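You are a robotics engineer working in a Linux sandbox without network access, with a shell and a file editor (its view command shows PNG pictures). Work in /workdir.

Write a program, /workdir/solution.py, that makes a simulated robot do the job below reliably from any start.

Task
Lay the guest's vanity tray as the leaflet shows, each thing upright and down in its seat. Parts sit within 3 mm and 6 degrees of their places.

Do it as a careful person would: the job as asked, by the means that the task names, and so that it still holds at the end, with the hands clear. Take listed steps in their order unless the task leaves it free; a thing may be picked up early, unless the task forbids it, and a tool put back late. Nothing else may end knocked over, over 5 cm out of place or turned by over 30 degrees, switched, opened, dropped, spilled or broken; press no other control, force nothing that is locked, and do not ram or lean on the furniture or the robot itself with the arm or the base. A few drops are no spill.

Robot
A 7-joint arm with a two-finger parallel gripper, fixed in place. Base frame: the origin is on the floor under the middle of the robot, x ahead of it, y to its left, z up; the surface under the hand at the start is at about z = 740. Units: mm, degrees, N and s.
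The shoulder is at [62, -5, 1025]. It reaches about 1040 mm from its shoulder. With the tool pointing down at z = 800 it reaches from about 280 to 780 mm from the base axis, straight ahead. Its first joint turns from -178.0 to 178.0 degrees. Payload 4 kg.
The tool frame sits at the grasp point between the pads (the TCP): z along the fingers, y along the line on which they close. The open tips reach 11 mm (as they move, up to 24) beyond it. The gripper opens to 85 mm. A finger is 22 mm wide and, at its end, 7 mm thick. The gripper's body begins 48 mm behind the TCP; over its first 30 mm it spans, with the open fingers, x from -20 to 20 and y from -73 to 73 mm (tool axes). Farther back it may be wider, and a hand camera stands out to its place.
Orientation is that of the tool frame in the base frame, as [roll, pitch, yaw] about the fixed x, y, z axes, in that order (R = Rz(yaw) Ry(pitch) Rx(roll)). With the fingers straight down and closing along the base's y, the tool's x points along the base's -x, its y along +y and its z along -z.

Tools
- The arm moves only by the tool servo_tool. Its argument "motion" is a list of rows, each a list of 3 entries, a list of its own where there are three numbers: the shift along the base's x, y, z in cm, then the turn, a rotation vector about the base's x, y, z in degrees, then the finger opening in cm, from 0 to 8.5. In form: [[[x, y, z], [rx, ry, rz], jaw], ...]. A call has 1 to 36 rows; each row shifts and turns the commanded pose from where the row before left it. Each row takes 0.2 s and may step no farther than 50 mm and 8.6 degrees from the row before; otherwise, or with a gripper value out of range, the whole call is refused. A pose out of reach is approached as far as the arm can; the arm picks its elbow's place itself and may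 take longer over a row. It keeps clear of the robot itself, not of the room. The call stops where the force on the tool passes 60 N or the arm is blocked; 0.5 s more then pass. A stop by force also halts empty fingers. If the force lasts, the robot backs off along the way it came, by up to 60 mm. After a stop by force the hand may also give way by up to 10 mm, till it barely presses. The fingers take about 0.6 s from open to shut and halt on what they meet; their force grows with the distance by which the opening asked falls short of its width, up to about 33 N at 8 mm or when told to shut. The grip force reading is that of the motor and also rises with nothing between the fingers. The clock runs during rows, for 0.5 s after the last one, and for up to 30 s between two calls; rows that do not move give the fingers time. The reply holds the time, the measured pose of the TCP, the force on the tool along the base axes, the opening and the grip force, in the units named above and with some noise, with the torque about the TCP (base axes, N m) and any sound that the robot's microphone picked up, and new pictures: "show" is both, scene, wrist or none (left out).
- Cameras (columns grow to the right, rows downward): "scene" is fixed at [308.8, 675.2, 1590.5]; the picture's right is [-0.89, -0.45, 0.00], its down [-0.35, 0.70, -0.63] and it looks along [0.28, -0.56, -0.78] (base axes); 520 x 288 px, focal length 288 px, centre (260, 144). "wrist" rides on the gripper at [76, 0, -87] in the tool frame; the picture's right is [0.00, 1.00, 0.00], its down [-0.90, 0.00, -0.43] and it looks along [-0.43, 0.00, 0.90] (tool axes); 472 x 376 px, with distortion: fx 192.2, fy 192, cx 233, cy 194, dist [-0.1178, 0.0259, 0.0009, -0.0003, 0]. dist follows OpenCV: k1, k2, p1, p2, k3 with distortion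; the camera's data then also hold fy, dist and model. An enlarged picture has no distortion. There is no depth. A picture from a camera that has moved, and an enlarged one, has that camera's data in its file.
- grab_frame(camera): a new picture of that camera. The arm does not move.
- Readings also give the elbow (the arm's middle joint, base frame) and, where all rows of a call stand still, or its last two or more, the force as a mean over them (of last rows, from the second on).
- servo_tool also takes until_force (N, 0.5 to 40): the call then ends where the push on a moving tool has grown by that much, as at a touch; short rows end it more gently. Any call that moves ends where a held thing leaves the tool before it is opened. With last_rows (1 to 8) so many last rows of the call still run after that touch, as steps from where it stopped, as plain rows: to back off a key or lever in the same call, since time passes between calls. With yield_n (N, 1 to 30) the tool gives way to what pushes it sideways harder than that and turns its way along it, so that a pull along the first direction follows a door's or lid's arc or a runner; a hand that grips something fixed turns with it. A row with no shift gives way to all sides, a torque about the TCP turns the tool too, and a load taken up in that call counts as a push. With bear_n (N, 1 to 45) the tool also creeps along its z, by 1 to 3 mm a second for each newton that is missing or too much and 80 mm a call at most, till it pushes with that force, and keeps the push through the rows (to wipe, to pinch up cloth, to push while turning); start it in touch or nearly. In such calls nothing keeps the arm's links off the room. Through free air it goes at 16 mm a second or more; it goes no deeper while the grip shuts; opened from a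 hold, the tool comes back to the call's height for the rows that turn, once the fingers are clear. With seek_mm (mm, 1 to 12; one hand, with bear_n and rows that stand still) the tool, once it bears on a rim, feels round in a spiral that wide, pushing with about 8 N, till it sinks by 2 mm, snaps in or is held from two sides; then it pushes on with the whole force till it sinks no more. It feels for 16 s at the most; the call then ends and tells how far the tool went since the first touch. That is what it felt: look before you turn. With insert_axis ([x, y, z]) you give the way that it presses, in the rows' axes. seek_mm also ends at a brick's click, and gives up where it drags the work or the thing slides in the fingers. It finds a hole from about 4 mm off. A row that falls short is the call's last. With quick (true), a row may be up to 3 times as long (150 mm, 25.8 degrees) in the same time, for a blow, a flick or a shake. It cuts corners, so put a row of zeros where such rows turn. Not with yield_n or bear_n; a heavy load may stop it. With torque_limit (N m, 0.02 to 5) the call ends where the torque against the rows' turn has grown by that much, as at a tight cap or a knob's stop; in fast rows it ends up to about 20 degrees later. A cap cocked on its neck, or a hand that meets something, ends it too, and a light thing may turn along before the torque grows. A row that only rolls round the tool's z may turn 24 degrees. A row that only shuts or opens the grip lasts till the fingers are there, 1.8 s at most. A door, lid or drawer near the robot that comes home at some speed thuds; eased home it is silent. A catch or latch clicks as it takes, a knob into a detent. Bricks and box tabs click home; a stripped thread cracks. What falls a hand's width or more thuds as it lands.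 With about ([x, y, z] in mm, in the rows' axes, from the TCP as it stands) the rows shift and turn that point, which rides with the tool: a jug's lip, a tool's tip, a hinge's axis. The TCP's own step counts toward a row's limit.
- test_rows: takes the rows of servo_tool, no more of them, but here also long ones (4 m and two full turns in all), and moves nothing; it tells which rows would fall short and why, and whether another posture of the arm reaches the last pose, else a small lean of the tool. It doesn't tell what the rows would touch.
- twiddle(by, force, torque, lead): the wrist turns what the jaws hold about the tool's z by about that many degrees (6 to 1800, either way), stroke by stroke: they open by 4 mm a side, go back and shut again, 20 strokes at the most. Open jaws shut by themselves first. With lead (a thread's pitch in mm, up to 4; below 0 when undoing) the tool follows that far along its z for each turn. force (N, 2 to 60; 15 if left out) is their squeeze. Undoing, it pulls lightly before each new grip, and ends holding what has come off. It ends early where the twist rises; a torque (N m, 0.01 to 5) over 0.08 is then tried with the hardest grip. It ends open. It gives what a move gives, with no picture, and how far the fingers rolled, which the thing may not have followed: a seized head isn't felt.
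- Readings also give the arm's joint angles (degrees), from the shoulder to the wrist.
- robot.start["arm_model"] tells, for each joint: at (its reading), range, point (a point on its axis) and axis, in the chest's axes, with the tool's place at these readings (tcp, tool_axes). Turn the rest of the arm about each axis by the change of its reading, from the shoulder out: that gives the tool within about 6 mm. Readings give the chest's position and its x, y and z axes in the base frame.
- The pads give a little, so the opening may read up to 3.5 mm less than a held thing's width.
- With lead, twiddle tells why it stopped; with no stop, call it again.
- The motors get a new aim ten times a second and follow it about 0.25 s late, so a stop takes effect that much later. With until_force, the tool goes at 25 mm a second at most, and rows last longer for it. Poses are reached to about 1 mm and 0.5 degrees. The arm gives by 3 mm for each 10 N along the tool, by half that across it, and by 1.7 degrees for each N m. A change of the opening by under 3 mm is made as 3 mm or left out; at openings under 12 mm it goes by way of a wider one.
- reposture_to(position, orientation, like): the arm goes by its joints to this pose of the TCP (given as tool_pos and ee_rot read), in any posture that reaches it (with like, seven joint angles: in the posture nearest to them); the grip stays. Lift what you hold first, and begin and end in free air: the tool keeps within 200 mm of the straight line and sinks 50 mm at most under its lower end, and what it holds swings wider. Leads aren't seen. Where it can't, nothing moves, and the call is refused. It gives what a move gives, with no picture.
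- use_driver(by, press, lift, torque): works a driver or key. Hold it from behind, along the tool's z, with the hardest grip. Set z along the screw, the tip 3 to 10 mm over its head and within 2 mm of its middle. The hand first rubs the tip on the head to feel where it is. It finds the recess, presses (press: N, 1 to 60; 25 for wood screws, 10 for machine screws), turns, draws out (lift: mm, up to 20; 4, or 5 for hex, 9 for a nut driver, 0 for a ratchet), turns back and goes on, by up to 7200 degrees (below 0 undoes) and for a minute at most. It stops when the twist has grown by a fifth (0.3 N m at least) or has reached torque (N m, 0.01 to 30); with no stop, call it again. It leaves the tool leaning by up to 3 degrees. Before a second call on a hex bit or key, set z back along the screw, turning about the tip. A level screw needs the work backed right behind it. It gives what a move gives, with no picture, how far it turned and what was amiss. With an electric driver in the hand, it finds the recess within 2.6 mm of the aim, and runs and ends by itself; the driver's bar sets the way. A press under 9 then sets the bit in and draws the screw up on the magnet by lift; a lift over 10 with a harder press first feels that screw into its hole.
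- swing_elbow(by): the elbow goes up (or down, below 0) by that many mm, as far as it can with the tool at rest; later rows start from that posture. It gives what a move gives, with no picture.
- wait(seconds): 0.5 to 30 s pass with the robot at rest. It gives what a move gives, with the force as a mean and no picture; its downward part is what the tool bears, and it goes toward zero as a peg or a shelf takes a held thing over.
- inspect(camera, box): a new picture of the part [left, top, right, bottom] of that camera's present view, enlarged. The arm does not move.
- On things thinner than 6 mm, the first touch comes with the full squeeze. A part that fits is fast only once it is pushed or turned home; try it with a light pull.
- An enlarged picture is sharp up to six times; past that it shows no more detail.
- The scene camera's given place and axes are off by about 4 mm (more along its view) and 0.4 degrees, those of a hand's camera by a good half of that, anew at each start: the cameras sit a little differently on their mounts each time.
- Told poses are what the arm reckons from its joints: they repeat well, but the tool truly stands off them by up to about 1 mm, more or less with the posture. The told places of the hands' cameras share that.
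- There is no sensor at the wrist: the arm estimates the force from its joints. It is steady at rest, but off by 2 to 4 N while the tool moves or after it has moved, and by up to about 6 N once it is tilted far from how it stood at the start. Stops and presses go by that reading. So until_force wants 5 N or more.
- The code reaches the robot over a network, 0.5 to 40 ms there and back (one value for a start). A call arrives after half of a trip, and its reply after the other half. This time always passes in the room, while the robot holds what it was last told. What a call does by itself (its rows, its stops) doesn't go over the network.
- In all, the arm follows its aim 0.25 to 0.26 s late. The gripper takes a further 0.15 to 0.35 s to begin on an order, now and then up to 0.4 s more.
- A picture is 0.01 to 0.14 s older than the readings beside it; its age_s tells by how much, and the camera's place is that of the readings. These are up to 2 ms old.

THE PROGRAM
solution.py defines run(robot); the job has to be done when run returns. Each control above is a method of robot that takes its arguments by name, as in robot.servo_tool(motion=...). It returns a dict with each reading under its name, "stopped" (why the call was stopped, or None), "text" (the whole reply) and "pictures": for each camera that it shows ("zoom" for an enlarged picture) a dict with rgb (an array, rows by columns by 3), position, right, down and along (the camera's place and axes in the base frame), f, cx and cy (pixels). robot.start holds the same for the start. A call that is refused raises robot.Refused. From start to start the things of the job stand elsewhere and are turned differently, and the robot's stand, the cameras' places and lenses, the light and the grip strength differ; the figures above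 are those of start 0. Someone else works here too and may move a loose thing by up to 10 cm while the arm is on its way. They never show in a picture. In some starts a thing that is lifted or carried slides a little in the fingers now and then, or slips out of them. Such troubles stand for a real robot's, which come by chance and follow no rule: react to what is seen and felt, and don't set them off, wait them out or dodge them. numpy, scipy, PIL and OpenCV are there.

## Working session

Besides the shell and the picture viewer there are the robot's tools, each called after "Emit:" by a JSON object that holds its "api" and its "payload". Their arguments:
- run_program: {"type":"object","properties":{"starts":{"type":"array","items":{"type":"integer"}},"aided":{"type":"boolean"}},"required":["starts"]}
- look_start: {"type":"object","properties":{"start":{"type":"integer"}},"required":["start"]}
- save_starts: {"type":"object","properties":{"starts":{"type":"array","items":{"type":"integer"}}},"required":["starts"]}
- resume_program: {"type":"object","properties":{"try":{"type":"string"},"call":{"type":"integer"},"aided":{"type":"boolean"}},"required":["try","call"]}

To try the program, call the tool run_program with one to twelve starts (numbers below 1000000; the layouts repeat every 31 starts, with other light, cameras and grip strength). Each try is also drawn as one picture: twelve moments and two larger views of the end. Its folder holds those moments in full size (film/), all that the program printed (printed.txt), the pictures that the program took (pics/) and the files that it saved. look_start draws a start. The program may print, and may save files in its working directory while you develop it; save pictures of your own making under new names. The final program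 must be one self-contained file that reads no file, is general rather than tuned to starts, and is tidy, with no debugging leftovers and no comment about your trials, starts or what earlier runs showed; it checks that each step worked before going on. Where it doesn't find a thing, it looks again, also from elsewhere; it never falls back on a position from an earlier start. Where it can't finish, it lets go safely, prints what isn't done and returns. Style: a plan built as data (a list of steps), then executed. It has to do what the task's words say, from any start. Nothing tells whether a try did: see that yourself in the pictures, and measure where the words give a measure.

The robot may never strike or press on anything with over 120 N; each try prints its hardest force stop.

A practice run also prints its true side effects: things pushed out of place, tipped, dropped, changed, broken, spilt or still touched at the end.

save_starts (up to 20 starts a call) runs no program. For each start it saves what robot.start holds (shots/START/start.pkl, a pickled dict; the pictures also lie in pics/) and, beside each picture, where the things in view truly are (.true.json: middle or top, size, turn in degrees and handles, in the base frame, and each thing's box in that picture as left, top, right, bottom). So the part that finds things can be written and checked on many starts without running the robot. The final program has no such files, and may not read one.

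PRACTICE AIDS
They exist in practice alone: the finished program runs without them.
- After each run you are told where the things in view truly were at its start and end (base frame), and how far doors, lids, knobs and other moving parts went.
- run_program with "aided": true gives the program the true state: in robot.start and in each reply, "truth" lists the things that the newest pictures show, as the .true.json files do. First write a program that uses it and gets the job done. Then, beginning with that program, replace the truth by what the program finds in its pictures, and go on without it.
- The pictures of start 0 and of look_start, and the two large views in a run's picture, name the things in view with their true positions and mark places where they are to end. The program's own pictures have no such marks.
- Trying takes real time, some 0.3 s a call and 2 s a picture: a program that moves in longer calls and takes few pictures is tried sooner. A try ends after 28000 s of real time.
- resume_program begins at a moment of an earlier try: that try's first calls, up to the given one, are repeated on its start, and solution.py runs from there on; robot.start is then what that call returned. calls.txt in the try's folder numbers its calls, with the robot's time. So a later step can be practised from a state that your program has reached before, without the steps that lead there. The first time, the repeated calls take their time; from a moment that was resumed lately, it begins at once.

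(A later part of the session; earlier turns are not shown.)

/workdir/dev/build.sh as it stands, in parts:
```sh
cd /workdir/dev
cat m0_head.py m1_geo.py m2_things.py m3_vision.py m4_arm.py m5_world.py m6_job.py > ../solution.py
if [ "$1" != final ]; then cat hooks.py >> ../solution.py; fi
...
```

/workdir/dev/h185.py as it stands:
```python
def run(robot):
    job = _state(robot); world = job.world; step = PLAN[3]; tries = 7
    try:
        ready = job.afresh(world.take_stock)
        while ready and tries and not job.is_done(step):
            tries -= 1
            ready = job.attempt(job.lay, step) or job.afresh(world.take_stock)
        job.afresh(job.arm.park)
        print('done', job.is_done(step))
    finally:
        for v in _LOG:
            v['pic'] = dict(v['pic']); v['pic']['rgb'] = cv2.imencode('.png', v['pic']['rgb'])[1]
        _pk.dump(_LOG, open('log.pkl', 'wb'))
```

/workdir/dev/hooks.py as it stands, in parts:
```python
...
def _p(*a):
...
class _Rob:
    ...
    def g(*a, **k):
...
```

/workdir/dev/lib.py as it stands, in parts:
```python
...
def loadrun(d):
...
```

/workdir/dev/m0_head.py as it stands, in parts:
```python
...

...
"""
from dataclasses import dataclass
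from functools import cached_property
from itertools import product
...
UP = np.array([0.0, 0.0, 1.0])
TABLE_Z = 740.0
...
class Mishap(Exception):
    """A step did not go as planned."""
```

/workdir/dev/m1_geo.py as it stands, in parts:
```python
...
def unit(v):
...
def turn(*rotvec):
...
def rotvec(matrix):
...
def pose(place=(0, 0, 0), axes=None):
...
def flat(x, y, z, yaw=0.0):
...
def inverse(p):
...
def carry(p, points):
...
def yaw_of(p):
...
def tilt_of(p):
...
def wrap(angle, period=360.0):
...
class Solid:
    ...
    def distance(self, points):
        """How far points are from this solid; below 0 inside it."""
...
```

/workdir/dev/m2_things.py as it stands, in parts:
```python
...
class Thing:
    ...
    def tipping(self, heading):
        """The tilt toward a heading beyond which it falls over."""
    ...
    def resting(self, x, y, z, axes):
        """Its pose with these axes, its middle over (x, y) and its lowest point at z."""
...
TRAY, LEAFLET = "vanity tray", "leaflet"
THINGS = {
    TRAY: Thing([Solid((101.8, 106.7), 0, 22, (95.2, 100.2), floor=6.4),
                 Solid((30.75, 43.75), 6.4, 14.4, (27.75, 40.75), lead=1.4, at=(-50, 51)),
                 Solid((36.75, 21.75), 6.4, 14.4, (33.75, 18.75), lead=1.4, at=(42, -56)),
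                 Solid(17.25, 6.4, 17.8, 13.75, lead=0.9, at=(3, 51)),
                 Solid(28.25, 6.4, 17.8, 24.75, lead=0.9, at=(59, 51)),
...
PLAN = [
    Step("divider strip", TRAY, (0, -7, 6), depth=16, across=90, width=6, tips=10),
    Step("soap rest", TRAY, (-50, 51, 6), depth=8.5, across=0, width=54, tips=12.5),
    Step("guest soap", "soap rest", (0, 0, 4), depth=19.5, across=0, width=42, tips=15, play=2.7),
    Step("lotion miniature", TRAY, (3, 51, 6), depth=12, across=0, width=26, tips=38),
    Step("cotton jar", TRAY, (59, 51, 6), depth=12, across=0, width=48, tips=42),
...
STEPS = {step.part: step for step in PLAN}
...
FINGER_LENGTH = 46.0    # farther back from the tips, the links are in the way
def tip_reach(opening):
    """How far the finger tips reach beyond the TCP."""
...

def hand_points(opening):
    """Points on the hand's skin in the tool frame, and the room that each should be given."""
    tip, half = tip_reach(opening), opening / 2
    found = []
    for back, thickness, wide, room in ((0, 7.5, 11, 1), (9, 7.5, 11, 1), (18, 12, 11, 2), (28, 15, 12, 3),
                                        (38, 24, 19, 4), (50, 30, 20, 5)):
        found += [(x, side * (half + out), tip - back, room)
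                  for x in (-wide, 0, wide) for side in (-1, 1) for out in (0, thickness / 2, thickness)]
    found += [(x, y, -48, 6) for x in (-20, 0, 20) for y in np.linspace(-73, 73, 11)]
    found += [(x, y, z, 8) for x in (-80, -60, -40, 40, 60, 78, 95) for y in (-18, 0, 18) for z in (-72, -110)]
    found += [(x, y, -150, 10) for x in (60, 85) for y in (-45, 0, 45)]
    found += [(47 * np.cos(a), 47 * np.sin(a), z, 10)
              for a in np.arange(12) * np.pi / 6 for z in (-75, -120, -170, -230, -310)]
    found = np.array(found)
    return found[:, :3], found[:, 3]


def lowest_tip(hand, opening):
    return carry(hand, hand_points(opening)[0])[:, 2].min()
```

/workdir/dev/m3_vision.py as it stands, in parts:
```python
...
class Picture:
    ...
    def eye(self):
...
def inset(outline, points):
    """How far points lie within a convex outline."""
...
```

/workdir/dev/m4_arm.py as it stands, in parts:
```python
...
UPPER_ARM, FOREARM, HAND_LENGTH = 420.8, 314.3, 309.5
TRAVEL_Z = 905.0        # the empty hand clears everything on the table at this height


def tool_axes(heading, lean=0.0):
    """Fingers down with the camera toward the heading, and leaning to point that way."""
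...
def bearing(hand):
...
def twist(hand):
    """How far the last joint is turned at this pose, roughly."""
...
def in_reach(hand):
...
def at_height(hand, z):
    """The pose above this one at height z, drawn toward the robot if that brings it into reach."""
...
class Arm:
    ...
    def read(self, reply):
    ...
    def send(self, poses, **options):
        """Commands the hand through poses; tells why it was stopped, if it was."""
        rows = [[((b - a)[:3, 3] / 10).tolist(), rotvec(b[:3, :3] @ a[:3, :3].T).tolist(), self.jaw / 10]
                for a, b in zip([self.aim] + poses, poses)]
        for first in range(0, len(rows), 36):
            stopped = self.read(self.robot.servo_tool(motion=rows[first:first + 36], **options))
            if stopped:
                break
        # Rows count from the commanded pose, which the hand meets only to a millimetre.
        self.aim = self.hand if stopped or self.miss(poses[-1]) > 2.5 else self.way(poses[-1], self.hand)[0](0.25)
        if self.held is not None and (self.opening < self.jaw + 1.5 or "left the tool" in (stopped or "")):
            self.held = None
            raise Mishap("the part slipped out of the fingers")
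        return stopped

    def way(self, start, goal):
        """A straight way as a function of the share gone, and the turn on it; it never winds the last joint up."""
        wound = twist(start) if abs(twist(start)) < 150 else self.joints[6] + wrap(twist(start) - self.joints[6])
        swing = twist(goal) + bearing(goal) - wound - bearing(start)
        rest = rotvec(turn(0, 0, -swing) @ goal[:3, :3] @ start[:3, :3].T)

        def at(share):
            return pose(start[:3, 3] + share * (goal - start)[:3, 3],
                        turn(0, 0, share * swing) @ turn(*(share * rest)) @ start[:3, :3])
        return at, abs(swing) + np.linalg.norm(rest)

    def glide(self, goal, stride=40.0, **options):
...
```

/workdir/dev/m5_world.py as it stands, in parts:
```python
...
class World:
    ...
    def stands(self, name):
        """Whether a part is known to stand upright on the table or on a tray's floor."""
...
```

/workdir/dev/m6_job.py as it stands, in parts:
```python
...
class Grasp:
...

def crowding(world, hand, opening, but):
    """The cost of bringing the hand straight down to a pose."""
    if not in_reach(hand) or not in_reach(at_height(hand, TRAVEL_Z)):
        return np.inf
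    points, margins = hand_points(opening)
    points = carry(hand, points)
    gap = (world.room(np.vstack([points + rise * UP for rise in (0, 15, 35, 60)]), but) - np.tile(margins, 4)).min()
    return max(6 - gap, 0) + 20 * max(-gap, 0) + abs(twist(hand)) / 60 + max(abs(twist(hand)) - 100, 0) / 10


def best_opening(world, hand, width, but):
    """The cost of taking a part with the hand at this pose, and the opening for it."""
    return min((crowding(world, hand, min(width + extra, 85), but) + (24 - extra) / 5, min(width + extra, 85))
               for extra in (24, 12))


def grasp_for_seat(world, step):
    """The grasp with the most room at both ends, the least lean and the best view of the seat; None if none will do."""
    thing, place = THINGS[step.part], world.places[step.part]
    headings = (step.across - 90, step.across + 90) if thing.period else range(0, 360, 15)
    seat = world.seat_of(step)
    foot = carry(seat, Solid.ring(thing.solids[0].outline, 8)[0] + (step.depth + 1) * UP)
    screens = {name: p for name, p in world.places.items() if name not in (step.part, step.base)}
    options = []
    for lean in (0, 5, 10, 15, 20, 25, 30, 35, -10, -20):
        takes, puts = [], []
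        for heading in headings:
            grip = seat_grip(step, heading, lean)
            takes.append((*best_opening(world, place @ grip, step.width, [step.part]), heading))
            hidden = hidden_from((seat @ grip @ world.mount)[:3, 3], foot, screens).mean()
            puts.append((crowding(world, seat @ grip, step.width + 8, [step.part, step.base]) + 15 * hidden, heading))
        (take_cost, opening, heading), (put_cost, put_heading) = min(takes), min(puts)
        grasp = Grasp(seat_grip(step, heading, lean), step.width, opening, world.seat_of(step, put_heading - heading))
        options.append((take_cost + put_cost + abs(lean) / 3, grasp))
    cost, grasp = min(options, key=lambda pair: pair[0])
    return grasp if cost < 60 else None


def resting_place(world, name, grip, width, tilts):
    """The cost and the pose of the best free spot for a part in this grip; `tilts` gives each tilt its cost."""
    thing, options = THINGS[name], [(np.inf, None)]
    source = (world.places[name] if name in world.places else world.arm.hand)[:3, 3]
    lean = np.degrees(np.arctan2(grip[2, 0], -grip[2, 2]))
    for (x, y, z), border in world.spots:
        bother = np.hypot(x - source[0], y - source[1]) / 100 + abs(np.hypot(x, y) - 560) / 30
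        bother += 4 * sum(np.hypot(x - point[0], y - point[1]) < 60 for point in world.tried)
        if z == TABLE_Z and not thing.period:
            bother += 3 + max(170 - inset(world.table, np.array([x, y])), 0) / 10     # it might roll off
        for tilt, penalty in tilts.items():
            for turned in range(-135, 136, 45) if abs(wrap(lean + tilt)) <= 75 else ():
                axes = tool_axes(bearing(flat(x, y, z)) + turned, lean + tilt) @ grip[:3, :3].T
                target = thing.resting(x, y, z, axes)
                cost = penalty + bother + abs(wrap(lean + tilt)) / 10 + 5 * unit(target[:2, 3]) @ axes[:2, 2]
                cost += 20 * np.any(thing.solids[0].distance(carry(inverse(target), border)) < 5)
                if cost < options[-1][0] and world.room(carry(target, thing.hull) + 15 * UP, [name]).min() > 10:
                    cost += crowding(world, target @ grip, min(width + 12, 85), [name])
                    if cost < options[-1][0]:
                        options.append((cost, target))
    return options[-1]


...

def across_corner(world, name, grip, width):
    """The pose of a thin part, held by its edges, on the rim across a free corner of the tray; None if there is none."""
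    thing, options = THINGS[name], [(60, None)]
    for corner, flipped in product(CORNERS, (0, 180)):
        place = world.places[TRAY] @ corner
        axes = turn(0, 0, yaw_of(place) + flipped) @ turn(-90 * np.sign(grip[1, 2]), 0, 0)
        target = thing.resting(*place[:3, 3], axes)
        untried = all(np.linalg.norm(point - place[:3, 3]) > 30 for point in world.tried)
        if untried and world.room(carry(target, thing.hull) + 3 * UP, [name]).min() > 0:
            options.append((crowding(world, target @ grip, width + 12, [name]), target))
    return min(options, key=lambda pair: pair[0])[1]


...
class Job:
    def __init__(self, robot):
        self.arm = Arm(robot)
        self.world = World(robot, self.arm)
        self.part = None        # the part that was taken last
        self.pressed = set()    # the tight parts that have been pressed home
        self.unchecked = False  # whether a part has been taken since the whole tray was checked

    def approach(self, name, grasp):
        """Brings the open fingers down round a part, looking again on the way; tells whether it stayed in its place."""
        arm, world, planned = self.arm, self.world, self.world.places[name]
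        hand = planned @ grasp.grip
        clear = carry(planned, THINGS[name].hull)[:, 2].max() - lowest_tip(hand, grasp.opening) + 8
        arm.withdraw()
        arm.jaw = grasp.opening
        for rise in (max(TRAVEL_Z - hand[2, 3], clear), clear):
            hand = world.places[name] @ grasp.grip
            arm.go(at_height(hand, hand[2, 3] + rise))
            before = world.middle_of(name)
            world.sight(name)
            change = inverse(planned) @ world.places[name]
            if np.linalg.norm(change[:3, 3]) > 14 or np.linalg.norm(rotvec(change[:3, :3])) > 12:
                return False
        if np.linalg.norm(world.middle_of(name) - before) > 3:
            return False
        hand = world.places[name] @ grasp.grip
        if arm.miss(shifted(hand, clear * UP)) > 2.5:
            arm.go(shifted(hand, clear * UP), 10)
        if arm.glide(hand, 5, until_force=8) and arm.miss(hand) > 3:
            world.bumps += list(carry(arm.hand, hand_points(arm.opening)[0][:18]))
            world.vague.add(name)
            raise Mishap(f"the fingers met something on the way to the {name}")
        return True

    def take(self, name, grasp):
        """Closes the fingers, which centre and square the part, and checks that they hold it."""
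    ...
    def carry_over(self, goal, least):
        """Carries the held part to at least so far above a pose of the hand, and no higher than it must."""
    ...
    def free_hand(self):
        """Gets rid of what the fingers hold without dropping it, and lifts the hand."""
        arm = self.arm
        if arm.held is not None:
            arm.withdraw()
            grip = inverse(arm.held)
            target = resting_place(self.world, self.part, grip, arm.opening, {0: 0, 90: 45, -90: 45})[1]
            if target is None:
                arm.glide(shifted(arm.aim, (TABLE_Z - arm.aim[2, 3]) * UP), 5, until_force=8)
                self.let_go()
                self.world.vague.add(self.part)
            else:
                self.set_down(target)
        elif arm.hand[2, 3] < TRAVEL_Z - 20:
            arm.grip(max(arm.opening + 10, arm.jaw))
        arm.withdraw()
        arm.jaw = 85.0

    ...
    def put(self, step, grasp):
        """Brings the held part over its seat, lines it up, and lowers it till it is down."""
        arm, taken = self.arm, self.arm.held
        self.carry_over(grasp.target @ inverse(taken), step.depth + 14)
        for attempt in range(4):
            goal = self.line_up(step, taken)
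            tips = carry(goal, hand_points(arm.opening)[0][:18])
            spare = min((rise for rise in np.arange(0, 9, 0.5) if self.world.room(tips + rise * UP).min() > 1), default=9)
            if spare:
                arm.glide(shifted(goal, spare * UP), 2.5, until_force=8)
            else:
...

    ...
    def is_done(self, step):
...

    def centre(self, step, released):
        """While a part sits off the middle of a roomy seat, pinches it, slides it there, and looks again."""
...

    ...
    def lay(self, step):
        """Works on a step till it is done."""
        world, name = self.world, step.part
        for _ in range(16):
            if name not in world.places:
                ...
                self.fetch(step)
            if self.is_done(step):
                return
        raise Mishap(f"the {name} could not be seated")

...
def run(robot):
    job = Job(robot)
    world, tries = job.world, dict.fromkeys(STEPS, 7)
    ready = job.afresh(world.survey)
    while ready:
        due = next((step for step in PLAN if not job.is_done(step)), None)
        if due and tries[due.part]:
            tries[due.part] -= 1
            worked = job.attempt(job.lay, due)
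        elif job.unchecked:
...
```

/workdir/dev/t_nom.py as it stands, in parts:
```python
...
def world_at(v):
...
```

```bash
cd /workdir/dev; cat ed.py; mkdir -p old/c10; cp m?_*.py old/c10/; python3 - <<'E'
def sub(f,old,new):
    s=open(f).read(); assert s.count(old)==1,(f,s.count(old),old); open(f,'w').write(s.replace(old,new))
sub('m0_head.py','from functools import cached_property','from functools import cache, cached_property')
sub('m2_things.py','def hand_points(opening):','@cache\ndef hand_points(opening):')
sub('m2_things.py','for x in (-wide, 0, wide) for side in (-1, 1) for out in (0, thickness / 2, thickness)]',
 'for x in np.linspace(-wide, wide, 5) for side in (-1, 1) for out in (0, thickness / 2, thickness)]')
sub('m2_things.py','''def lowest_tip(hand, opening):''','''def tip_points(hand, opening):
    return carry(hand, hand_points(opening)[0][:30])


def lowest_tip(hand, opening):''')

sub('m4_arm.py','''                for a, b in zip([self.aim] + poses, poses)]
''','''                for a, b in zip([self.aim] + poses, poses)]
        width = self.opening
''')
sub('m4_arm.py','''            raise Mishap("the part slipped out of the fingers")
''','''            raise Mishap("the part slipped out of the fingers")
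        if self.held is not None and self.opening < width - 4:
            self.held = self.held @ pose(-NECK_SLIDE * UP)
            raise Mishap("the part slid till the fingers caught it by its neck")
''')
sub('m4_arm.py','''at this height

''','''at this height
NECK_SLIDE = 35.0       # about how far a bottle slides before its neck is between the fingers

''')

s=open('m6_job.py').read()
a,b=s.index('def crowding('),s.index('def grasp_for_seat(')
s=s[:a]+'''def crowding(world, hand, opening, but):
    """The cost of bringing the hand straight down to a pose."""
    if not in_reach(hand) or not in_reach(at_height(hand, TRAVEL_Z)):
        return np.inf
    points, margins = hand_points(opening)
    points = carry(hand, points)
    room = world.room(np.vstack([points + rise * UP for rise in (0, 15, 35, 60)]), but)
    gap, wound = (room - np.tile(margins, 4)).min(), abs(twist(hand))
    return max(6 - gap, 0) + 20 * max(-gap, 0) + 100 * (room.min() < 0) + wound / 60 + max(wound - 100, 0) / 10


def best_opening(world, hand, width, but):
    """The cost of taking a part with the hand at this pose, and the opening for it."""
    options = []
    for extra, risk in ((24, 0), (12, 2.4), (6, 12)):
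        opening = min(width + extra, 85)
        options.append((crowding(world, hand, opening, but) + risk, opening))
    return min(options)


def is_obstructed(world, hand, width, opening, name):
    """Whether the finger tips would meet something else while they close on a part."""
    swept = np.vstack([tip_points(hand, gap) for gap in np.linspace(width, opening, 4)])
    return world.room(swept, [name]).min() < 0


'''+s[b:]
a,b=s.index('def resting_place('),s.index('def across_corner(')
s=s[:a]+'''def resting_place(world, name, grip, width, leans, budget=np.inf):
    """The cost and the pose of the best free spot for a part in this grip; `leans` gives each lean of the hand its cost."""
    thing, options = THINGS[name], [(budget, None)]
    source = (world.places[name] if name in world.places else world.arm.hand)[:3, 3]
    for (x, y, z), border in world.spots:
        bother = np.hypot(x - source[0], y - source[1]) / 100 + abs(np.hypot(x, y) - 560) / 30
        bother += 4 * sum(np.hypot(x - point[0], y - point[1]) < 60 for point in world.tried)
        if z == TABLE_Z and not thing.period:
            bother += 3 + max(170 - inset(world.table, np.array([x, y])), 0) / 10     # it might roll off
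        for lean, penalty in leans.items():
            least = penalty + bother + abs(wrap(lean)) / 10
            for turned in range(-135, 136, 45) if abs(wrap(lean)) <= 75 and least - 5 < options[-1][0] else ():
                axes = tool_axes(bearing(flat(x, y, z)) + turned, lean) @ grip[:3, :3].T
                target = thing.resting(x, y, z, axes)
                cost = least + 5 * unit(target[:2, 3]) @ axes[:2, 2]
                cost += 20 * np.any(thing.solids[0].distance(carry(inverse(target), border)) < 5)
                if cost < options[-1][0] and world.room(carry(target, thing.hull) + 15 * UP, [name]).min() > 10:
                    cost += crowding(world, target @ grip, min(width + 12, 85), [name])
                    if cost < options[-1][0]:
                        options.append((cost, target))
    return options[-1]


def holds_on(solid):
    """The points on a solid that the fingers may close round: its middle, and toward the ends of its longest side."""
    halves = np.array([*np.broadcast_to(solid.outline, 2), (solid.z1 - solid.z0) / 2])
    along = halves.argmax() if not np.isscalar(solid.outline) else 2
    reach = min(halves[along] - 5, 40)
    return [(solid.z0 + solid.z1) / 2 * UP + side * reach * np.eye(3)[along] for side in ((0, -1, 1) if reach > 3 else (0,))]


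def pinches_of(thing):
    """Ways to pinch a part: the solid (None for both ends), the point, the width, the axes, and the leans at release."""
    for solid, heading in product(thing.solids[-2:], range(0, 360, 90 if thing.period else 30)):
        width = 2 * np.broadcast_to(solid.outline, 2)[int(heading % 180 == 0)]
        steady = [tilt for tilt in (15, 30, 45, 60) if tilt < 0.75 * thing.tipping(heading)]
        tilts = {0: 0, 90: 45, -90: 45, **{side * tilt: 10 + tilt / 2 for tilt in steady for side in (1, -1)}}
        for centre, lean in product(holds_on(solid), range(-180, 180, 15)):
            yield solid, centre, width, tool_axes(heading, lean), {lean + tilt: cost for tilt, cost in tilts.items()}
    for side, lean in product((90, -90), range(-180, 180, 90 if thing.period else 15)):
        yield None, thing.middle, thing.height, turn(side, 0, 0) @ tool_axes(0, lean), {0: 60}


def grips_on(thing, place):
    """The grips from above on a part that lies so, each with its width, its cost, and the leans at release."""
    for solid, centre, width, axes, leans in pinches_of(thing):
        _, slope, steepness = place[2, :3] @ axes
        if width > 82 or steepness > -0.45 or abs(slope) > 0.65:
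            continue
        body = (thing.hull - centre) @ axes
        behind = -body[(np.abs(body[:, 0]) < 20) & (np.abs(body[:, 1]) > width / 2 - 5), 2].min(initial=0)
        overhang = max(11 - body[np.abs(body[:, 1]) > width / 2 - 5, 2].max(initial=0), 0)
        awkward = 10 * (1 + steepness) + 20 * abs(slope) + 150 / width + np.linalg.norm(centre - thing.middle) / 4
        for back in (14, 9, 5, 2, -width / 12):
            grip = pose(centre - (tip_reach(width) - back) * axes[:, 2], axes)
            fingers = carry(grip, hand_points(width)[0])
            if behind + back < FINGER_LENGTH and all(solid in (other, None) or other.distance(fingers).min() > 1
                                                     for other in thing.solids):
                yield grip, width, awkward + 14 - back, leans


def grasp_for_table(world, name):
    """A grasp that takes a part from wherever it lies to a free spot, upright or a step nearer to that."""
    place, options = world.places[name], [(160, None)]
    for grip, width, cost, leans in sorted(grips_on(THINGS[name], place), key=lambda take: take[2]):
        hand = place @ grip
        ease = min((penalty for lean, penalty in leans.items() if abs(wrap(lean)) <= 75), default=np.inf)
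        if (cost + ease > options[-1][0] or lowest_tip(hand, width) < world.ledges.get(name, 0)
                or is_obstructed(world, hand, width, min(width + 6, 85), name)):
            continue
        tightness, opening = best_opening(world, hand, width, [])
        cost += tightness + crowding(world, hand, width, [name])
        if not is_obstructed(world, hand, width, opening, name):
            bother, target = resting_place(world, name, grip, width, leans, options[-1][0] - cost)
            if target is not None:
                options.append((cost + bother, Grasp(grip, width, opening, target)))
    return options[-1][1]


'''+s[b:]
s=s.replace("        overhang = max(11 - body[np.abs(body[:, 1]) > width / 2 - 5, 2].max(initial=0), 0)\n","")
open('m6_job.py','w').write(s)
f='m6_job.py'
sub(f,"world.bumps += list(carry(arm.hand, hand_points(arm.opening)[0][:18]))","world.bumps += list(tip_points(arm.hand, arm.opening))")
sub(f,"tips = carry(goal, hand_points(arm.opening)[0][:18])","tips = tip_points(goal, arm.opening)")
sub(f,'''<= 2:
            world.vague.add(name)
''','''<= 2:
            world.bumps += list(tip_points(arm.hand, arm.opening))
            world.vague.add(name)
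''')
sub(f,'''            target = resting_place(self.world, self.part, grip, arm.opening, {0: 0, 90: 45, -90: 45})[1]
''','''            lean = np.degrees(np.arctan2(grip[2, 0], -grip[2, 2])) if abs(grip[2, 1]) < 0.7 else 0
            target = resting_place(self.world, self.part, grip, arm.opening, {lean: 0, lean + 90: 45, lean - 90: 45})[1]
''')
sub(f,'''                world.vague.add(name)
                raise Mishap(f"there is no room''','''                world.vague.add(name)
                world.bumps, world.ledges = [], {}
                raise Mishap(f"there is no room''')
sub(f,'''        self.pressed = set() ''','''        self.tries = dict.fromkeys(STEPS, 10)
        self.pressed = set() ''')
sub(f,'''    def centre(self, step''','''    def due(self):
        return next((step for step in PLAN if not self.is_done(step)), None)

    def centre(self, step''')
sub(f,'''        """Works on a step till it is done."""
        world, name = self.world, step.part
''','''        """Works on a step till it is done, or till its part is rescued and an earlier one has to be put back first."""
        world, name = self.world, step.part
        self.tries[name] -= 1
''')
sub(f,'''            if self.is_done(step):
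                return
''','''            if self.is_done(step) or (self.part == name and world.stands(name) and self.due() is not step):
                return
''')
sub(f,'''    world, tries = job.world, dict.fromkeys(STEPS, 7)
''','''    world = job.world
''')
sub(f,'''        due = next((step for step in PLAN if not job.is_done(step)), None)
        if due and tries[due.part]:
            tries[due.part] -= 1
''','''        due = job.due()
        if due and job.tries[due.part]:
''')
E
cat > t_g2.py <<'E'
from t_nom import *
def show(w,n):
    t=time.process_time(); g=grasp_for_table(w,n); p=w.places[n]
    return ('none' if g is None else 'w%.0f op%.0f at%s tip%.0f steep%.0f roll%.0f ->tilt%.0f'%(g.width,g.opening,np.round(carry(g.grip,tip_reach(g.width)*UP)).astype(int).tolist(),lowest_tip(p@g.grip,g.width),180-tilt_of(p@g.grip),np.degrees(np.arcsin((p@g.grip)[2,1])),tilt_of(g.target)))+' %.0fs'%(time.process_time()-t)
if __name__=='__main__':
  for pat in sys.argv[1:]:
   for d in sorted(glob.glob('/workdir/runs/'+pat+'*')):
    L=loadrun(d.split('/')[-1]); seen=set()
    for i,v in enumerate(L):
        if 'move_aside' in v['stack'] and 'approach' in v['stack'] and v['fits']:
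            n=v['fits'][0][0]; p=v['places'].get(n)
            if p is None or (n,tuple((p[:3,3]//30))) in seen or 'strip' in n and tilt_of(p)>40: continue
            seen.add((n,tuple((p[:3,3]//30))))
            print(d[14:],i,n[:9],'tilt%.0f'%tilt_of(p),show(world_at(v),n),flush=True)
E
python3 t_g2.py 057
```

```text
def sub(f,a,b):
    s=open(f).read(); assert s.count(a)==1,(f,a,s.count(a)); open(f,'w').write(s.replace(a,b))
057_start160 42 lotion mi tilt90 w19 op43 at[0, -2, 76] tip748 steep15 roll-0 ->tilt0 1s
057_start163 60 cotton ja tilt90 w48 op60 at[0, 3, 39] tip759 steep45 roll-0 ->tilt0 2s
057_start163 101 rinsing c tilt65 w56 op80 at[0, -8, 38] tip779 steep5 roll0 ->tilt0 1s
057_start166 44 lotion mi tilt90 none 1s
057_start172 39 lotion mi tilt74 w26 op50 at[4, -7, 54] tip749 steep31 roll-29 ->tilt0 3s
057_start178 46 lotion mi tilt0 w26 op50 at[0, 0, 45] tip804 steep0 roll0 ->tilt0 2s
057_start178 58 guest soa tilt0 w68 op85 at[0, 0, 22] tip772 steep0 roll0 ->tilt0 1s
057_start178 70 guest soa tilt28 w42 op66 at[0, 0, 11] tip764 steep28 roll-15 ->tilt0 1s
057_start178 93 lotion mi tilt74 w82 op85 at[0, 7, 41] tip763 steep16 roll-16 ->tilt90 1s
057_start178 105 lotion mi tilt74 w82 op85 at[0, 7, 41] tip763 steep16 roll-16 ->tilt90 1s
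```

```bash
cd /workdir/dev; cat > drops2.py <<'E'


# ======== development: the fingers open on purpose somewhere along the carry, to practise the recovery
_DROP = dict(parts=(), times=3, seed=0, low=0.3, only=None)
_put1 = Job.put
def _put(self, step, grasp):
    arm, name = self.arm, step.part
    if 'rng' not in _ST: _ST['rng'] = np.random.default_rng(int(abs(self.world.places[TRAY][0, 3]) * 7 + _DROP['seed'])); _ST['dropped'] = {}
    rng = _ST['rng']
    if not any(n in name for n in _DROP['parts']) or _ST['dropped'].get(name, 0) >= _DROP['times']:
        return _put1(self, step, grasp)
    _ST['dropped'][name] = _ST['dropped'].get(name, 0) + 1
    go0, count = arm.go, [0]
    def go(goal, stride=40.0, **k):
        count[0] += 1
        if count[0] == 1: return go0(goal, stride, **k)
        share, moving = min(rng.uniform(_DROP['low'], 1.05), 1), rng.random() < 0.6
        at, angle = arm.way(arm.aim, goal); length = np.linalg.norm((goal - arm.aim)[:3, 3]); n = max(length / 28, angle / 7.5, 3)
        arm.held = None; self.tries[name] = 10
        if moving:
            shares = np.arange(1, int(share * n) + 1) / n; poses = [at(s) for s in shares] or [arm.aim]
            rows = [[((b - a)[:3, 3] / 10).tolist(), rotvec(b[:3, :3] @ a[:3, :3].T).tolist(), arm.jaw / 10] for a, b in zip([arm.aim] + poses, poses)][:36]
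            arm.jaw = min(arm.opening + 5, 85)
            for r in rows[-3:]: r[2] = arm.jaw / 10
            arm.read(arm.robot.servo_tool(motion=rows)); arm.aim = arm.hand
        else:
            go0(at(share), 28, within_mm=10); arm.grip(arm.opening + 4)
        arm.send([arm.aim] * 3)
        _p('   NOTE DROP', name, 'share %.2f' % share, 'moving' if moving else 'still')
        raise Mishap('.')
    arm.go = go
    try: self.carry_over(grasp.target @ inverse(arm.held), step.depth + 14)
    finally: del arm.go
Job.put = _put
_lay1 = Job.lay
def _lay(self, step):
    if _DROP['only'] and step is PLAN[_DROP['only']]: raise SystemError('enough')
    return _lay1(self, step)
Job.lay = _lay
import builtins as _b
def print(*a, **k):
    if k or not str(a[0]).startswith('Trouble'): _b.print(*a, **k)
_run1 = run
def run(robot):
    try: _run1(robot)
    except SystemError: print('enough')
E
cat > build.sh <<'E'
cd /workdir/dev
cat m0_head.py m1_geo.py m2_things.py m3_vision.py m4_arm.py m5_world.py m6_job.py > ../solution.py
if [ "$1" != final ]; then cat hooks.py >> ../solution.py; fi
if [ "$1" = drops -o "$1" = drops2 ]; then cat $1.py >> ../solution.py; echo "_DROP.update($2)" >> ../solution.py; fi
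python3 -m py_compile ../solution.py && wc -l ../solution.py
E
cat > cyc.py <<'E'
# one line per practice drop: where it landed, what the recovery did
import sys,glob,re
for pat in sys.argv[1:]:
  for f in sorted(glob.glob('/workdir/runs/'+pat+'*/dbg.txt')):
    txt=open(f).read(); parts=txt.split('   NOTE DROP ')[1:]; print(f[14:-8],open(f[:-7]+'printed.txt').read().strip().split('\n')[-1][:40])
    for p in parts:
        L=p.split('\n'); name=L[0].split(' share')[0]; ev=[]; land=None; pic=None
        for l in L[1:]:
            if ' pic ' in l and pic is None: pic=l.split()[-1]
            if 'MOVED' in l or 'TRUTH' in l:
                m=re.match(r'\s*\w+ (.*?) \[(.*?)\] yaw \S+ tilt (\d+)',l)
                if m.group(1)==name:
                    if not ev: land='z%d t%s'%(float(m.group(2).split(',')[2]),m.group(3))
                elif 'MOVED' in l and int(m.group(3))>8 and not any(e=='A:'+m.group(1).split()[1] for e in ev): ev.append('!'+m.group(1).split()[1])
            elif l.startswith('MISHAP') and not l.endswith(' .'): ev.append('['+re.sub(r'\b(the|fingers|on|to|of|is|be|its|from|there)\b ?','',l.split(' ',2)[2].replace(name,''))[:22].strip()+']')
            elif l.startswith('move_aside'): ev.append('a' if name in l else 'A:'+l.split()[2])
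            elif l.startswith('slide_clear'): ev.append('slide')
            elif l.startswith('tip_over'): ev.append('tip')
            elif l.startswith('put '+name): ev.append('OK'); break
            elif l.startswith('lay ') and name not in l and any(name.split()[1] in x for x in ()) : pass
        out=[]
        for e in ev:
            if out and out[-1][0]==e: out[-1][1]+=1
            else: out.append([e,1])
        print('   ',name.split()[1][:6],'#'+str(pic),land,' '.join(e+('x%d'%n if n>1 else '') for e,n in out)[:260])
E
bash build.sh drops2 "dict(parts=['lotion'], times=5, only=4)"
```

```text
1974 ../solution.py
```

Emit:
{"api": "run_program", "payload": {"starts": [160,166,169,172], "aided": true}}

```text
start 160: the program ran to its end; ended at 735 s after 366 calls; force stops 0; side effects: none; picture: runs/058_start160/film.png
truly, at the start (base frame, mm): vanity tray middle [605.0, 103.0, 751.0], turned -74.0 degrees; divider strip middle [573.0, 298.0, 762.0], turned 178.0 degrees; soap rest middle [517.0, 390.0, 756.0], turned -92.0 degrees; guest soap middle [637.0, 386.0, 760.0], turned -92.0 degrees; lotion miniature middle [569.0, -168.0, 785.0], turned -79.0 degrees; cotton jar middle [671.0, -244.0, 780.0], turned -79.0 degrees; jar stopper middle [583.0, -262.0, 759.0], turned -79.0 degrees; pumice stone middle [503.0, -219.0, 758.0], turned -79.0 degrees; rinsing cup middle [653.0, -152.0, 786.0], turned -79.0 degrees; jar parts tray middle [588.0, -213.0, 746.0], turned -79.0 degrees
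truly, at the end (base frame, mm): vanity tray middle [606.0, 102.0, 751.0], turned -74.0 degrees; divider strip middle [600.0, 99.0, 764.0], turned 106.0 degrees; soap rest middle [642.0, 164.0, 758.0], turned -74.0 degrees; guest soap middle [642.0, 164.0, 766.0], turned -74.0 degrees; lotion miniature middle [657.0, 113.0, 787.0], turned 135.0 degrees; cotton jar middle [671.0, -244.0, 780.0], turned -79.0 degrees; jar stopper middle [583.0, -262.0, 759.0], turned -79.0 degrees; pumice stone middle [503.0, -219.0, 758.0], turned -79.0 degrees; rinsing cup middle [653.0, -152.0, 786.0], turned -79.0 degrees; jar parts tray middle [588.0, -213.0, 746.0], turned -79.0 degrees; soap parts tray middle [575.0, 353.0, 748.0], turned -92.0 degrees; vanity tray leaflet middle [949.0, 134.0, 873.0], turned -97.0 degrees
enough

start 166: the program ran to its end; ended at 810 s after 396 calls; force stops 0; side effects: none; picture: runs/058_start166/film.png
truly, at the start (base frame, mm): vanity tray middle [662.0, 14.0, 751.0], turned -94.0 degrees; divider strip middle [679.0, 263.0, 762.0], turned -154.0 degrees; soap rest middle [586.0, 318.0, 756.0], turned -64.0 degrees; guest soap middle [693.0, 371.0, 760.0], turned -64.0 degrees; lotion miniature middle [626.0, -179.0, 785.0], turned -88.0 degrees; cotton jar middle [715.0, -269.0, 780.0], turned -88.0 degrees; jar stopper middle [625.0, -273.0, 759.0], turned -88.0 degrees; pumice stone middle [553.0, -219.0, 758.0], turned -88.0 degrees; rinsing cup middle [711.0, -175.0, 786.0], turned -88.0 degrees; jar parts tray middle [638.0, -225.0, 746.0], turned -88.0 degrees
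truly, at the end (base frame, mm): vanity tray middle [662.0, 14.0, 751.0], turned -94.0 degrees; divider strip middle [654.0, 15.0, 764.0], turned -94.0 degrees; soap rest middle [716.0, 60.0, 758.0], turned -94.0 degrees; guest soap middle [716.0, 61.0, 766.0], turned -93.0 degrees; lotion miniature middle [713.0, 8.0, 787.0], turned 76.0 degrees; cotton jar middle [715.0, -269.0, 780.0], turned -88.0 degrees; jar stopper middle [625.0, -273.0, 759.0], turned -88.0 degrees; pumice stone middle [553.0, -219.0, 758.0], turned -88.0 degrees; rinsing cup middle [711.0, -175.0, 786.0], turned -88.0 degrees; soap parts tray middle [655.0, 313.0, 748.0], turned -64.0 degrees; vanity tray leaflet middle [988.0, 42.0, 873.0], turned -97.0 degrees; jar parts tray middle [638.0, -225.0, 746.0], turned -88.0 degrees
enough

start 169: the program ran to its end; ended at 456 s after 230 calls; force stops 0; side effects: none; picture: runs/058_start169/film.png
truly, at the start (base frame, mm): vanity tray middle [587.0, 120.0, 751.0], turned -94.0 degrees; divider strip middle [551.0, 305.0, 762.0], turned 179.0 degrees; soap rest middle [493.0, 395.0, 756.0], turned -91.0 degrees; guest soap middle [613.0, 394.0, 760.0], turned -91.0 degrees; lotion miniature middle [610.0, -104.0, 785.0], turned -80.0 degrees; cotton jar middle [709.0, -183.0, 780.0], turned -80.0 degrees; jar stopper middle [621.0, -198.0, 759.0], turned -80.0 degrees; pumice stone middle [542.0, -153.0, 758.0], turned -80.0 degrees; rinsing cup middle [694.0, -90.0, 786.0], turned -80.0 degrees; soap parts tray middle [552.0, 360.0, 748.0], turned -91.0 degrees
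truly, at the end (base frame, mm): vanity tray middle [588.0, 120.0, 751.0], turned -94.0 degrees; divider strip middle [581.0, 120.0, 764.0], turned -94.0 degrees; soap rest middle [643.0, 166.0, 758.0], turned -94.0 degrees; guest soap middle [643.0, 165.0, 766.0], turned -94.0 degrees; lotion miniature middle [638.0, 114.0, 787.0], turned 35.0 degrees; cotton jar middle [709.0, -183.0, 780.0], turned -80.0 degrees; jar stopper middle [621.0, -198.0, 759.0], turned -80.0 degrees; pumice stone middle [542.0, -153.0, 758.0], turned -80.0 degrees; rinsing cup middle [694.0, -90.0, 786.0], turned -80.0 degrees; soap parts tray middle [552.0, 360.0, 748.0], turned -91.0 degrees; jar parts tray middle [627.0, -149.0, 746.0], turned -80.0 degrees; vanity tray leaflet middle [937.0, 23.0, 873.0], turned -81.0 degrees
enough

start 172: the program ran to its end; ended at 798 s after 396 calls; force stops 0; side effects: none; picture: runs/058_start172/film.png
truly, at the start (base frame, mm): vanity tray middle [635.0, 120.0, 751.0], turned -90.0 degrees; divider strip middle [581.0, 294.0, 762.0], turned 178.0 degrees; soap rest middle [523.0, 386.0, 756.0], turned -92.0 degrees; guest soap middle [643.0, 383.0, 760.0], turned -92.0 degrees; lotion miniature middle [638.0, -104.0, 785.0], turned -70.0 degrees; cotton jar middle [749.0, -165.0, 780.0], turned -70.0 degrees; jar stopper middle [665.0, -195.0, 759.0], turned -70.0 degrees; pumice stone middle [580.0, -164.0, 758.0], turned -70.0 degrees; rinsing cup middle [718.0, -76.0, 786.0], turned -70.0 degrees; soap parts tray middle [582.0, 349.0, 748.0], turned -92.0 degrees
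truly, at the end (base frame, mm): vanity tray middle [636.0, 120.0, 751.0], turned -90.0 degrees; divider strip middle [629.0, 119.0, 764.0], turned -90.0 degrees; soap rest middle [687.0, 170.0, 758.0], turned -90.0 degrees; guest soap middle [686.0, 170.0, 766.0], turned -90.0 degrees; lotion miniature middle [687.0, 117.0, 787.0], turned 95.0 degrees; cotton jar middle [749.0, -165.0, 780.0], turned -70.0 degrees; jar stopper middle [665.0, -195.0, 759.0], turned -70.0 degrees; pumice stone middle [580.0, -164.0, 758.0], turned -70.0 degrees; rinsing cup middle [718.0, -76.0, 786.0], turned -70.0 degrees; soap parts tray middle [582.0, 350.0, 748.0], turned -92.0 degrees; jar parts tray middle [663.0, -145.0, 746.0], turned -70.0 degrees; vanity tray leaflet middle [993.0, 51.0, 873.0], turned -105.0 degrees
enough
```

```bash
cd /workdir/dev; python3 cyc.py 058
```

```text
058_start160 enough
    miniat #29 None a
    miniat #51 None a
    miniat #69 z823 t0 
    miniat #81 z771 t100 a [arm does not get where] a
    miniat #105 None a OK
058_start166 enough
    miniat #29 None a
    miniat #47 None ax2 [arm does not get where] a
    miniat #77 None a
    miniat #95 z763 t75 
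    miniat #107 None a [arm does not get where] OK
058_start169 enough
    miniat #30 None a
    miniat #48 None ax2
    miniat #72 None 
058_start172 enough
    miniat #29 z769 t75 a [arm does not get where] a
    miniat #53 None a
    miniat #71 z777 t118 ax2 [arm does not get where] a
    miniat #101 None a
    miniat #119 None OK
```

```bash
cd /workdir/dev; python3 - <<'E'
from ed import sub
sub('cyc.py',"    for p in parts:\n","    for k,p in enumerate(parts):\n")
sub('cyc.py',"        for l in L[1:]:\n","        for l in [x for x in txt.split('   NOTE DROP ')[k].split('\\n')[-12:] if 'MOVED '+name in x or 'TRUTH '+name in x]+L[1:]:\n")
E
python3 cyc.py 058 | head -8; grep -h -B6 'does not get where' ../runs/058*/dbg.txt | grep -v 'fit ' | cut -c1-200
```

```text
058_start160 enough
    miniat #29 z792 t35 a
    miniat #51 z766 t87 a
    miniat #69 z823 t0 
    miniat #81 z771 t100 a [arm does not get where] a
    miniat #105 z770 t61 a OK
058_start166 enough
    miniat #29 z769 t74 a
  #255 t=504 36 [602.1, 234.0, 904.5] [180.0, 22.9, 18.3] F [-1.2, -1.6, -1.0] op 50.0 J22,70,-2,14,0,117,-4  
      STOP short , approached as far as the arm can: row 21 (row 21: joint 6 at its end (1 is at the shoulder); short by 2.0 mm and 6.0 degrees)
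  #256 t=505 17 [600.9, 234.3, 904.6] [-180.0, 23.0, 20.6] F [1.0, -0.6, 0.2] op 50.0 J22,70,-2,15,0,117,-2  
      STOP short , approached as far as the arm can: row 2 (row 2: joint 6 at its end (1 is at the shoulder); short by 2.0 mm and 4.0 degrees)
  #257 t=506 17 [597.4, 233.8, 903.4] [179.8, 23.8, 27.5] F [1.3, -0.2, 2.6] op 50.0 J24,70,-1,15,2,117,3  
      STOP short , approached as far as the arm can: row 3 (row 3: joint 6 at its end (1 is at the shoulder); short by 2.0 mm and 3.0 degrees)
MISHAP approach the arm does not get where it should
--
  #183 t=366 35 [621.5, 317.9, 905.2] [-179.9, 13.8, 4.1] F [-0.4, 0.4, 0.1] op 50.0 J26,75,-7,2,1,115,-24  
      STOP short , approached as far as the arm can: row 17 (row 17: joint 4, 6 at its end (1 is at the shoulder); short by 1.0 mm and 5.0 degrees)
  #184 t=371 20 [620.3, 318.4, 902.9] [-179.7, 13.7, 9.4] F [0.1, -1.0, -1.3] op 50.0 J27,75,-19,1,13,116,-19  
      STOP short , approached as far as the arm can: row 3 (row 3: joint 4, 6 at its end (1 is at the shoulder); short by 2.0 mm and 5.0 degrees)
  #185 t=376 19 [615.8, 318.8, 903.1] [-179.8, 13.8, 17.0] F [-1.5, 0.0, -1.1] op 50.0 J28,75,-7,1,4,116,-12  
      STOP short , approached as far as the arm can: row 3 (row 3: joint 4, 6 at its end (1 is at the shoulder); short by 2.0 mm and 3.0 degrees)
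MISHAP approach the arm does not get where it should
--
  #345 t=712 11 [572.4, 378.4, 811.1] [-179.8, 22.8, -4.3] F [-0.4, 0.1, -2.0] op 25.6 J29,84,-39,2,24,112,-38  
      STOP short , approached as far as the arm can: row 2 (row 2: joint 4 at its end (1 is at the shoulder); short by 8.0 mm and 3.0 degrees)
      TRUTH lotion miniature [565.0, 379.0, 808.0] yaw 165.0 tilt 22 [765.0, 852.0] was [568.0, 376.0, 809.0]
  #346 t=713 11 [569.0, 382.9, 811.5] [-179.7, 23.5, -6.2] F [0.6, -1.2, -1.5] op 25.6 J29,83,-39,4,23,110,-41  
      STOP short , approached as far as the arm can: row 2 (row 2: joint 4 at its end (1 is at the shoulder); short by 7.0 mm and 3.0 degrees)
      TRUTH lotion miniature [562.0, 383.0, 809.0] yaw 163.0 tilt 22 [765.0, 852.0] was [565.0, 379.0, 808.0]
MISHAP set_down the arm does not get where it should
--
  #110 t=207 34 [681.0, 80.3, 904.3] [180.0, 16.5, -3.0] F [0.1, -1.2, 0.4] op 50.7 J6,73,3,5,-6,117,-9  
      STOP short , approached as far as the arm can: row 20 (row 20: joint 6 at its end (1 is at the shoulder); short by 1.0 mm and 6.0 degrees)
  #111 t=208 17 [680.4, 80.9, 904.2] [-179.9, 16.5, -1.7] F [-0.3, -0.9, 0.6] op 50.7 J6,73,3,6,-6,116,-8  
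      STOP short , approached as far as the arm can: row 2 (row 2: joint 6 at its end (1 is at the shoulder); short by 1.0 mm and 3.0 degrees)
  #112 t=209 16 [679.9, 80.9, 904.1] [-179.9, 16.5, -0.2] F [-0.5, -0.7, 0.5] op 50.7 J6,73,3,6,-5,116,-7  
      STOP short , approached as far as the arm can: row 2 (row 2: joint 6 at its end (1 is at the shoulder); short by 1.0 mm and 4.0 degrees)
MISHAP approach the arm does not get where it should
--
  #251 t=508 35 [574.9, 366.8, 902.8] [-179.8, 15.4, 27.5] F [0.0, -0.1, -0.1] op 50.4 J34,75,-25,2,22,117,-8  
      STOP short , approached as far as the arm can: row 20 (row 20: joint 4, 6 at its end (1 is at the shoulder); short by 3.0 mm and 7.0 degrees)
  #252 t=509 17 [573.2, 368.8, 900.3] [-179.7, 15.4, 33.7] F [-0.2, -1.2, 0.1] op 50.4 J34,75,-24,2,23,117,-2  
      STOP short , approached as far as the arm can: row 3 (row 3: joint 4, 6 at its end (1 is at the shoulder); short by 3.0 mm and 7.0 degrees)
  #253 t=510 17 [572.6, 369.6, 899.2] [-179.7, 15.4, 39.6] F [0.0, -1.0, 0.0] op 50.4 J35,76,-23,1,24,117,3  
      STOP short , approached as far as the arm can: row 3 (row 3: joint 4, 6 at its end (1 is at the shoulder); short by 3.0 mm and 6.0 degrees)
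MISHAP approach the arm does not get where it should
```

```bash
cd /workdir/dev; python3 - <<'E'
from ed import sub
sub('m4_arm.py','''        rest = rotvec(turn(0, 0, -swing) @ goal[:3, :3] @ start[:3, :3].T)

        def at(share):
            return pose(start[:3, 3] + share * (goal - start)[:3, 3],
                        turn(0, 0, share * swing) @ turn(*(share * rest)) @ start[:3, :3])
        return at, abs(swing) + np.linalg.norm(rest)
''','''        hinge = np.cross(start[:3, 2], goal[:3, 2])
        lean = unit(hinge) * np.degrees(np.arctan2(np.linalg.norm(hinge), start[:3, 2] @ goal[:3, 2]))
        roll = wrap(yaw_of(start[:3, :3].T @ turn(*-lean) @ goal[:3, :3]) + swing) - swing

        def at(share):
            return pose(start[:3, 3] + share * (goal - start)[:3, 3],
                        turn(*(share * lean)) @ start[:3, :3] @ turn(0, 0, share * roll))
        return at, abs(roll) + np.linalg.norm(lean)
''')
E
python3 - <<'E'
from lib import *
a=Arm.__new__(Arm); rng=np.random.default_rng(0); bad=0; n=0; err=0; wmax=0
def rnd():
    while True:
        b=rng.uniform(-35,50); p=pose(turn(0,0,b)@[rng.uniform(450,760),0,rng.uniform(800,920)],tool_axes(b+rng.uniform(-140,140),rng.uniform(-60,60)))
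        if in_reach(p): return p
for _ in range(400):
    s,g=rnd(),rnd(); a.joints=[0]*6+[twist(s)]; at,ang=a.way(s,g); err=max(err,np.abs(at(1)-g).max(),np.abs(at(0)-s).max())
    P=[at(x) for x in np.linspace(0,1,20)]; bad+=not all(map(in_reach,P)); wmax=max(wmax,max(abs(twist(p)) for p in P))
print(bad,err,wmax)
E
bash build.sh drops2 "dict(parts=['cotton'], times=5, only=5)"
```

```text
14 5.684341886080802e-14 139.44604681934572
1976 ../solution.py
```

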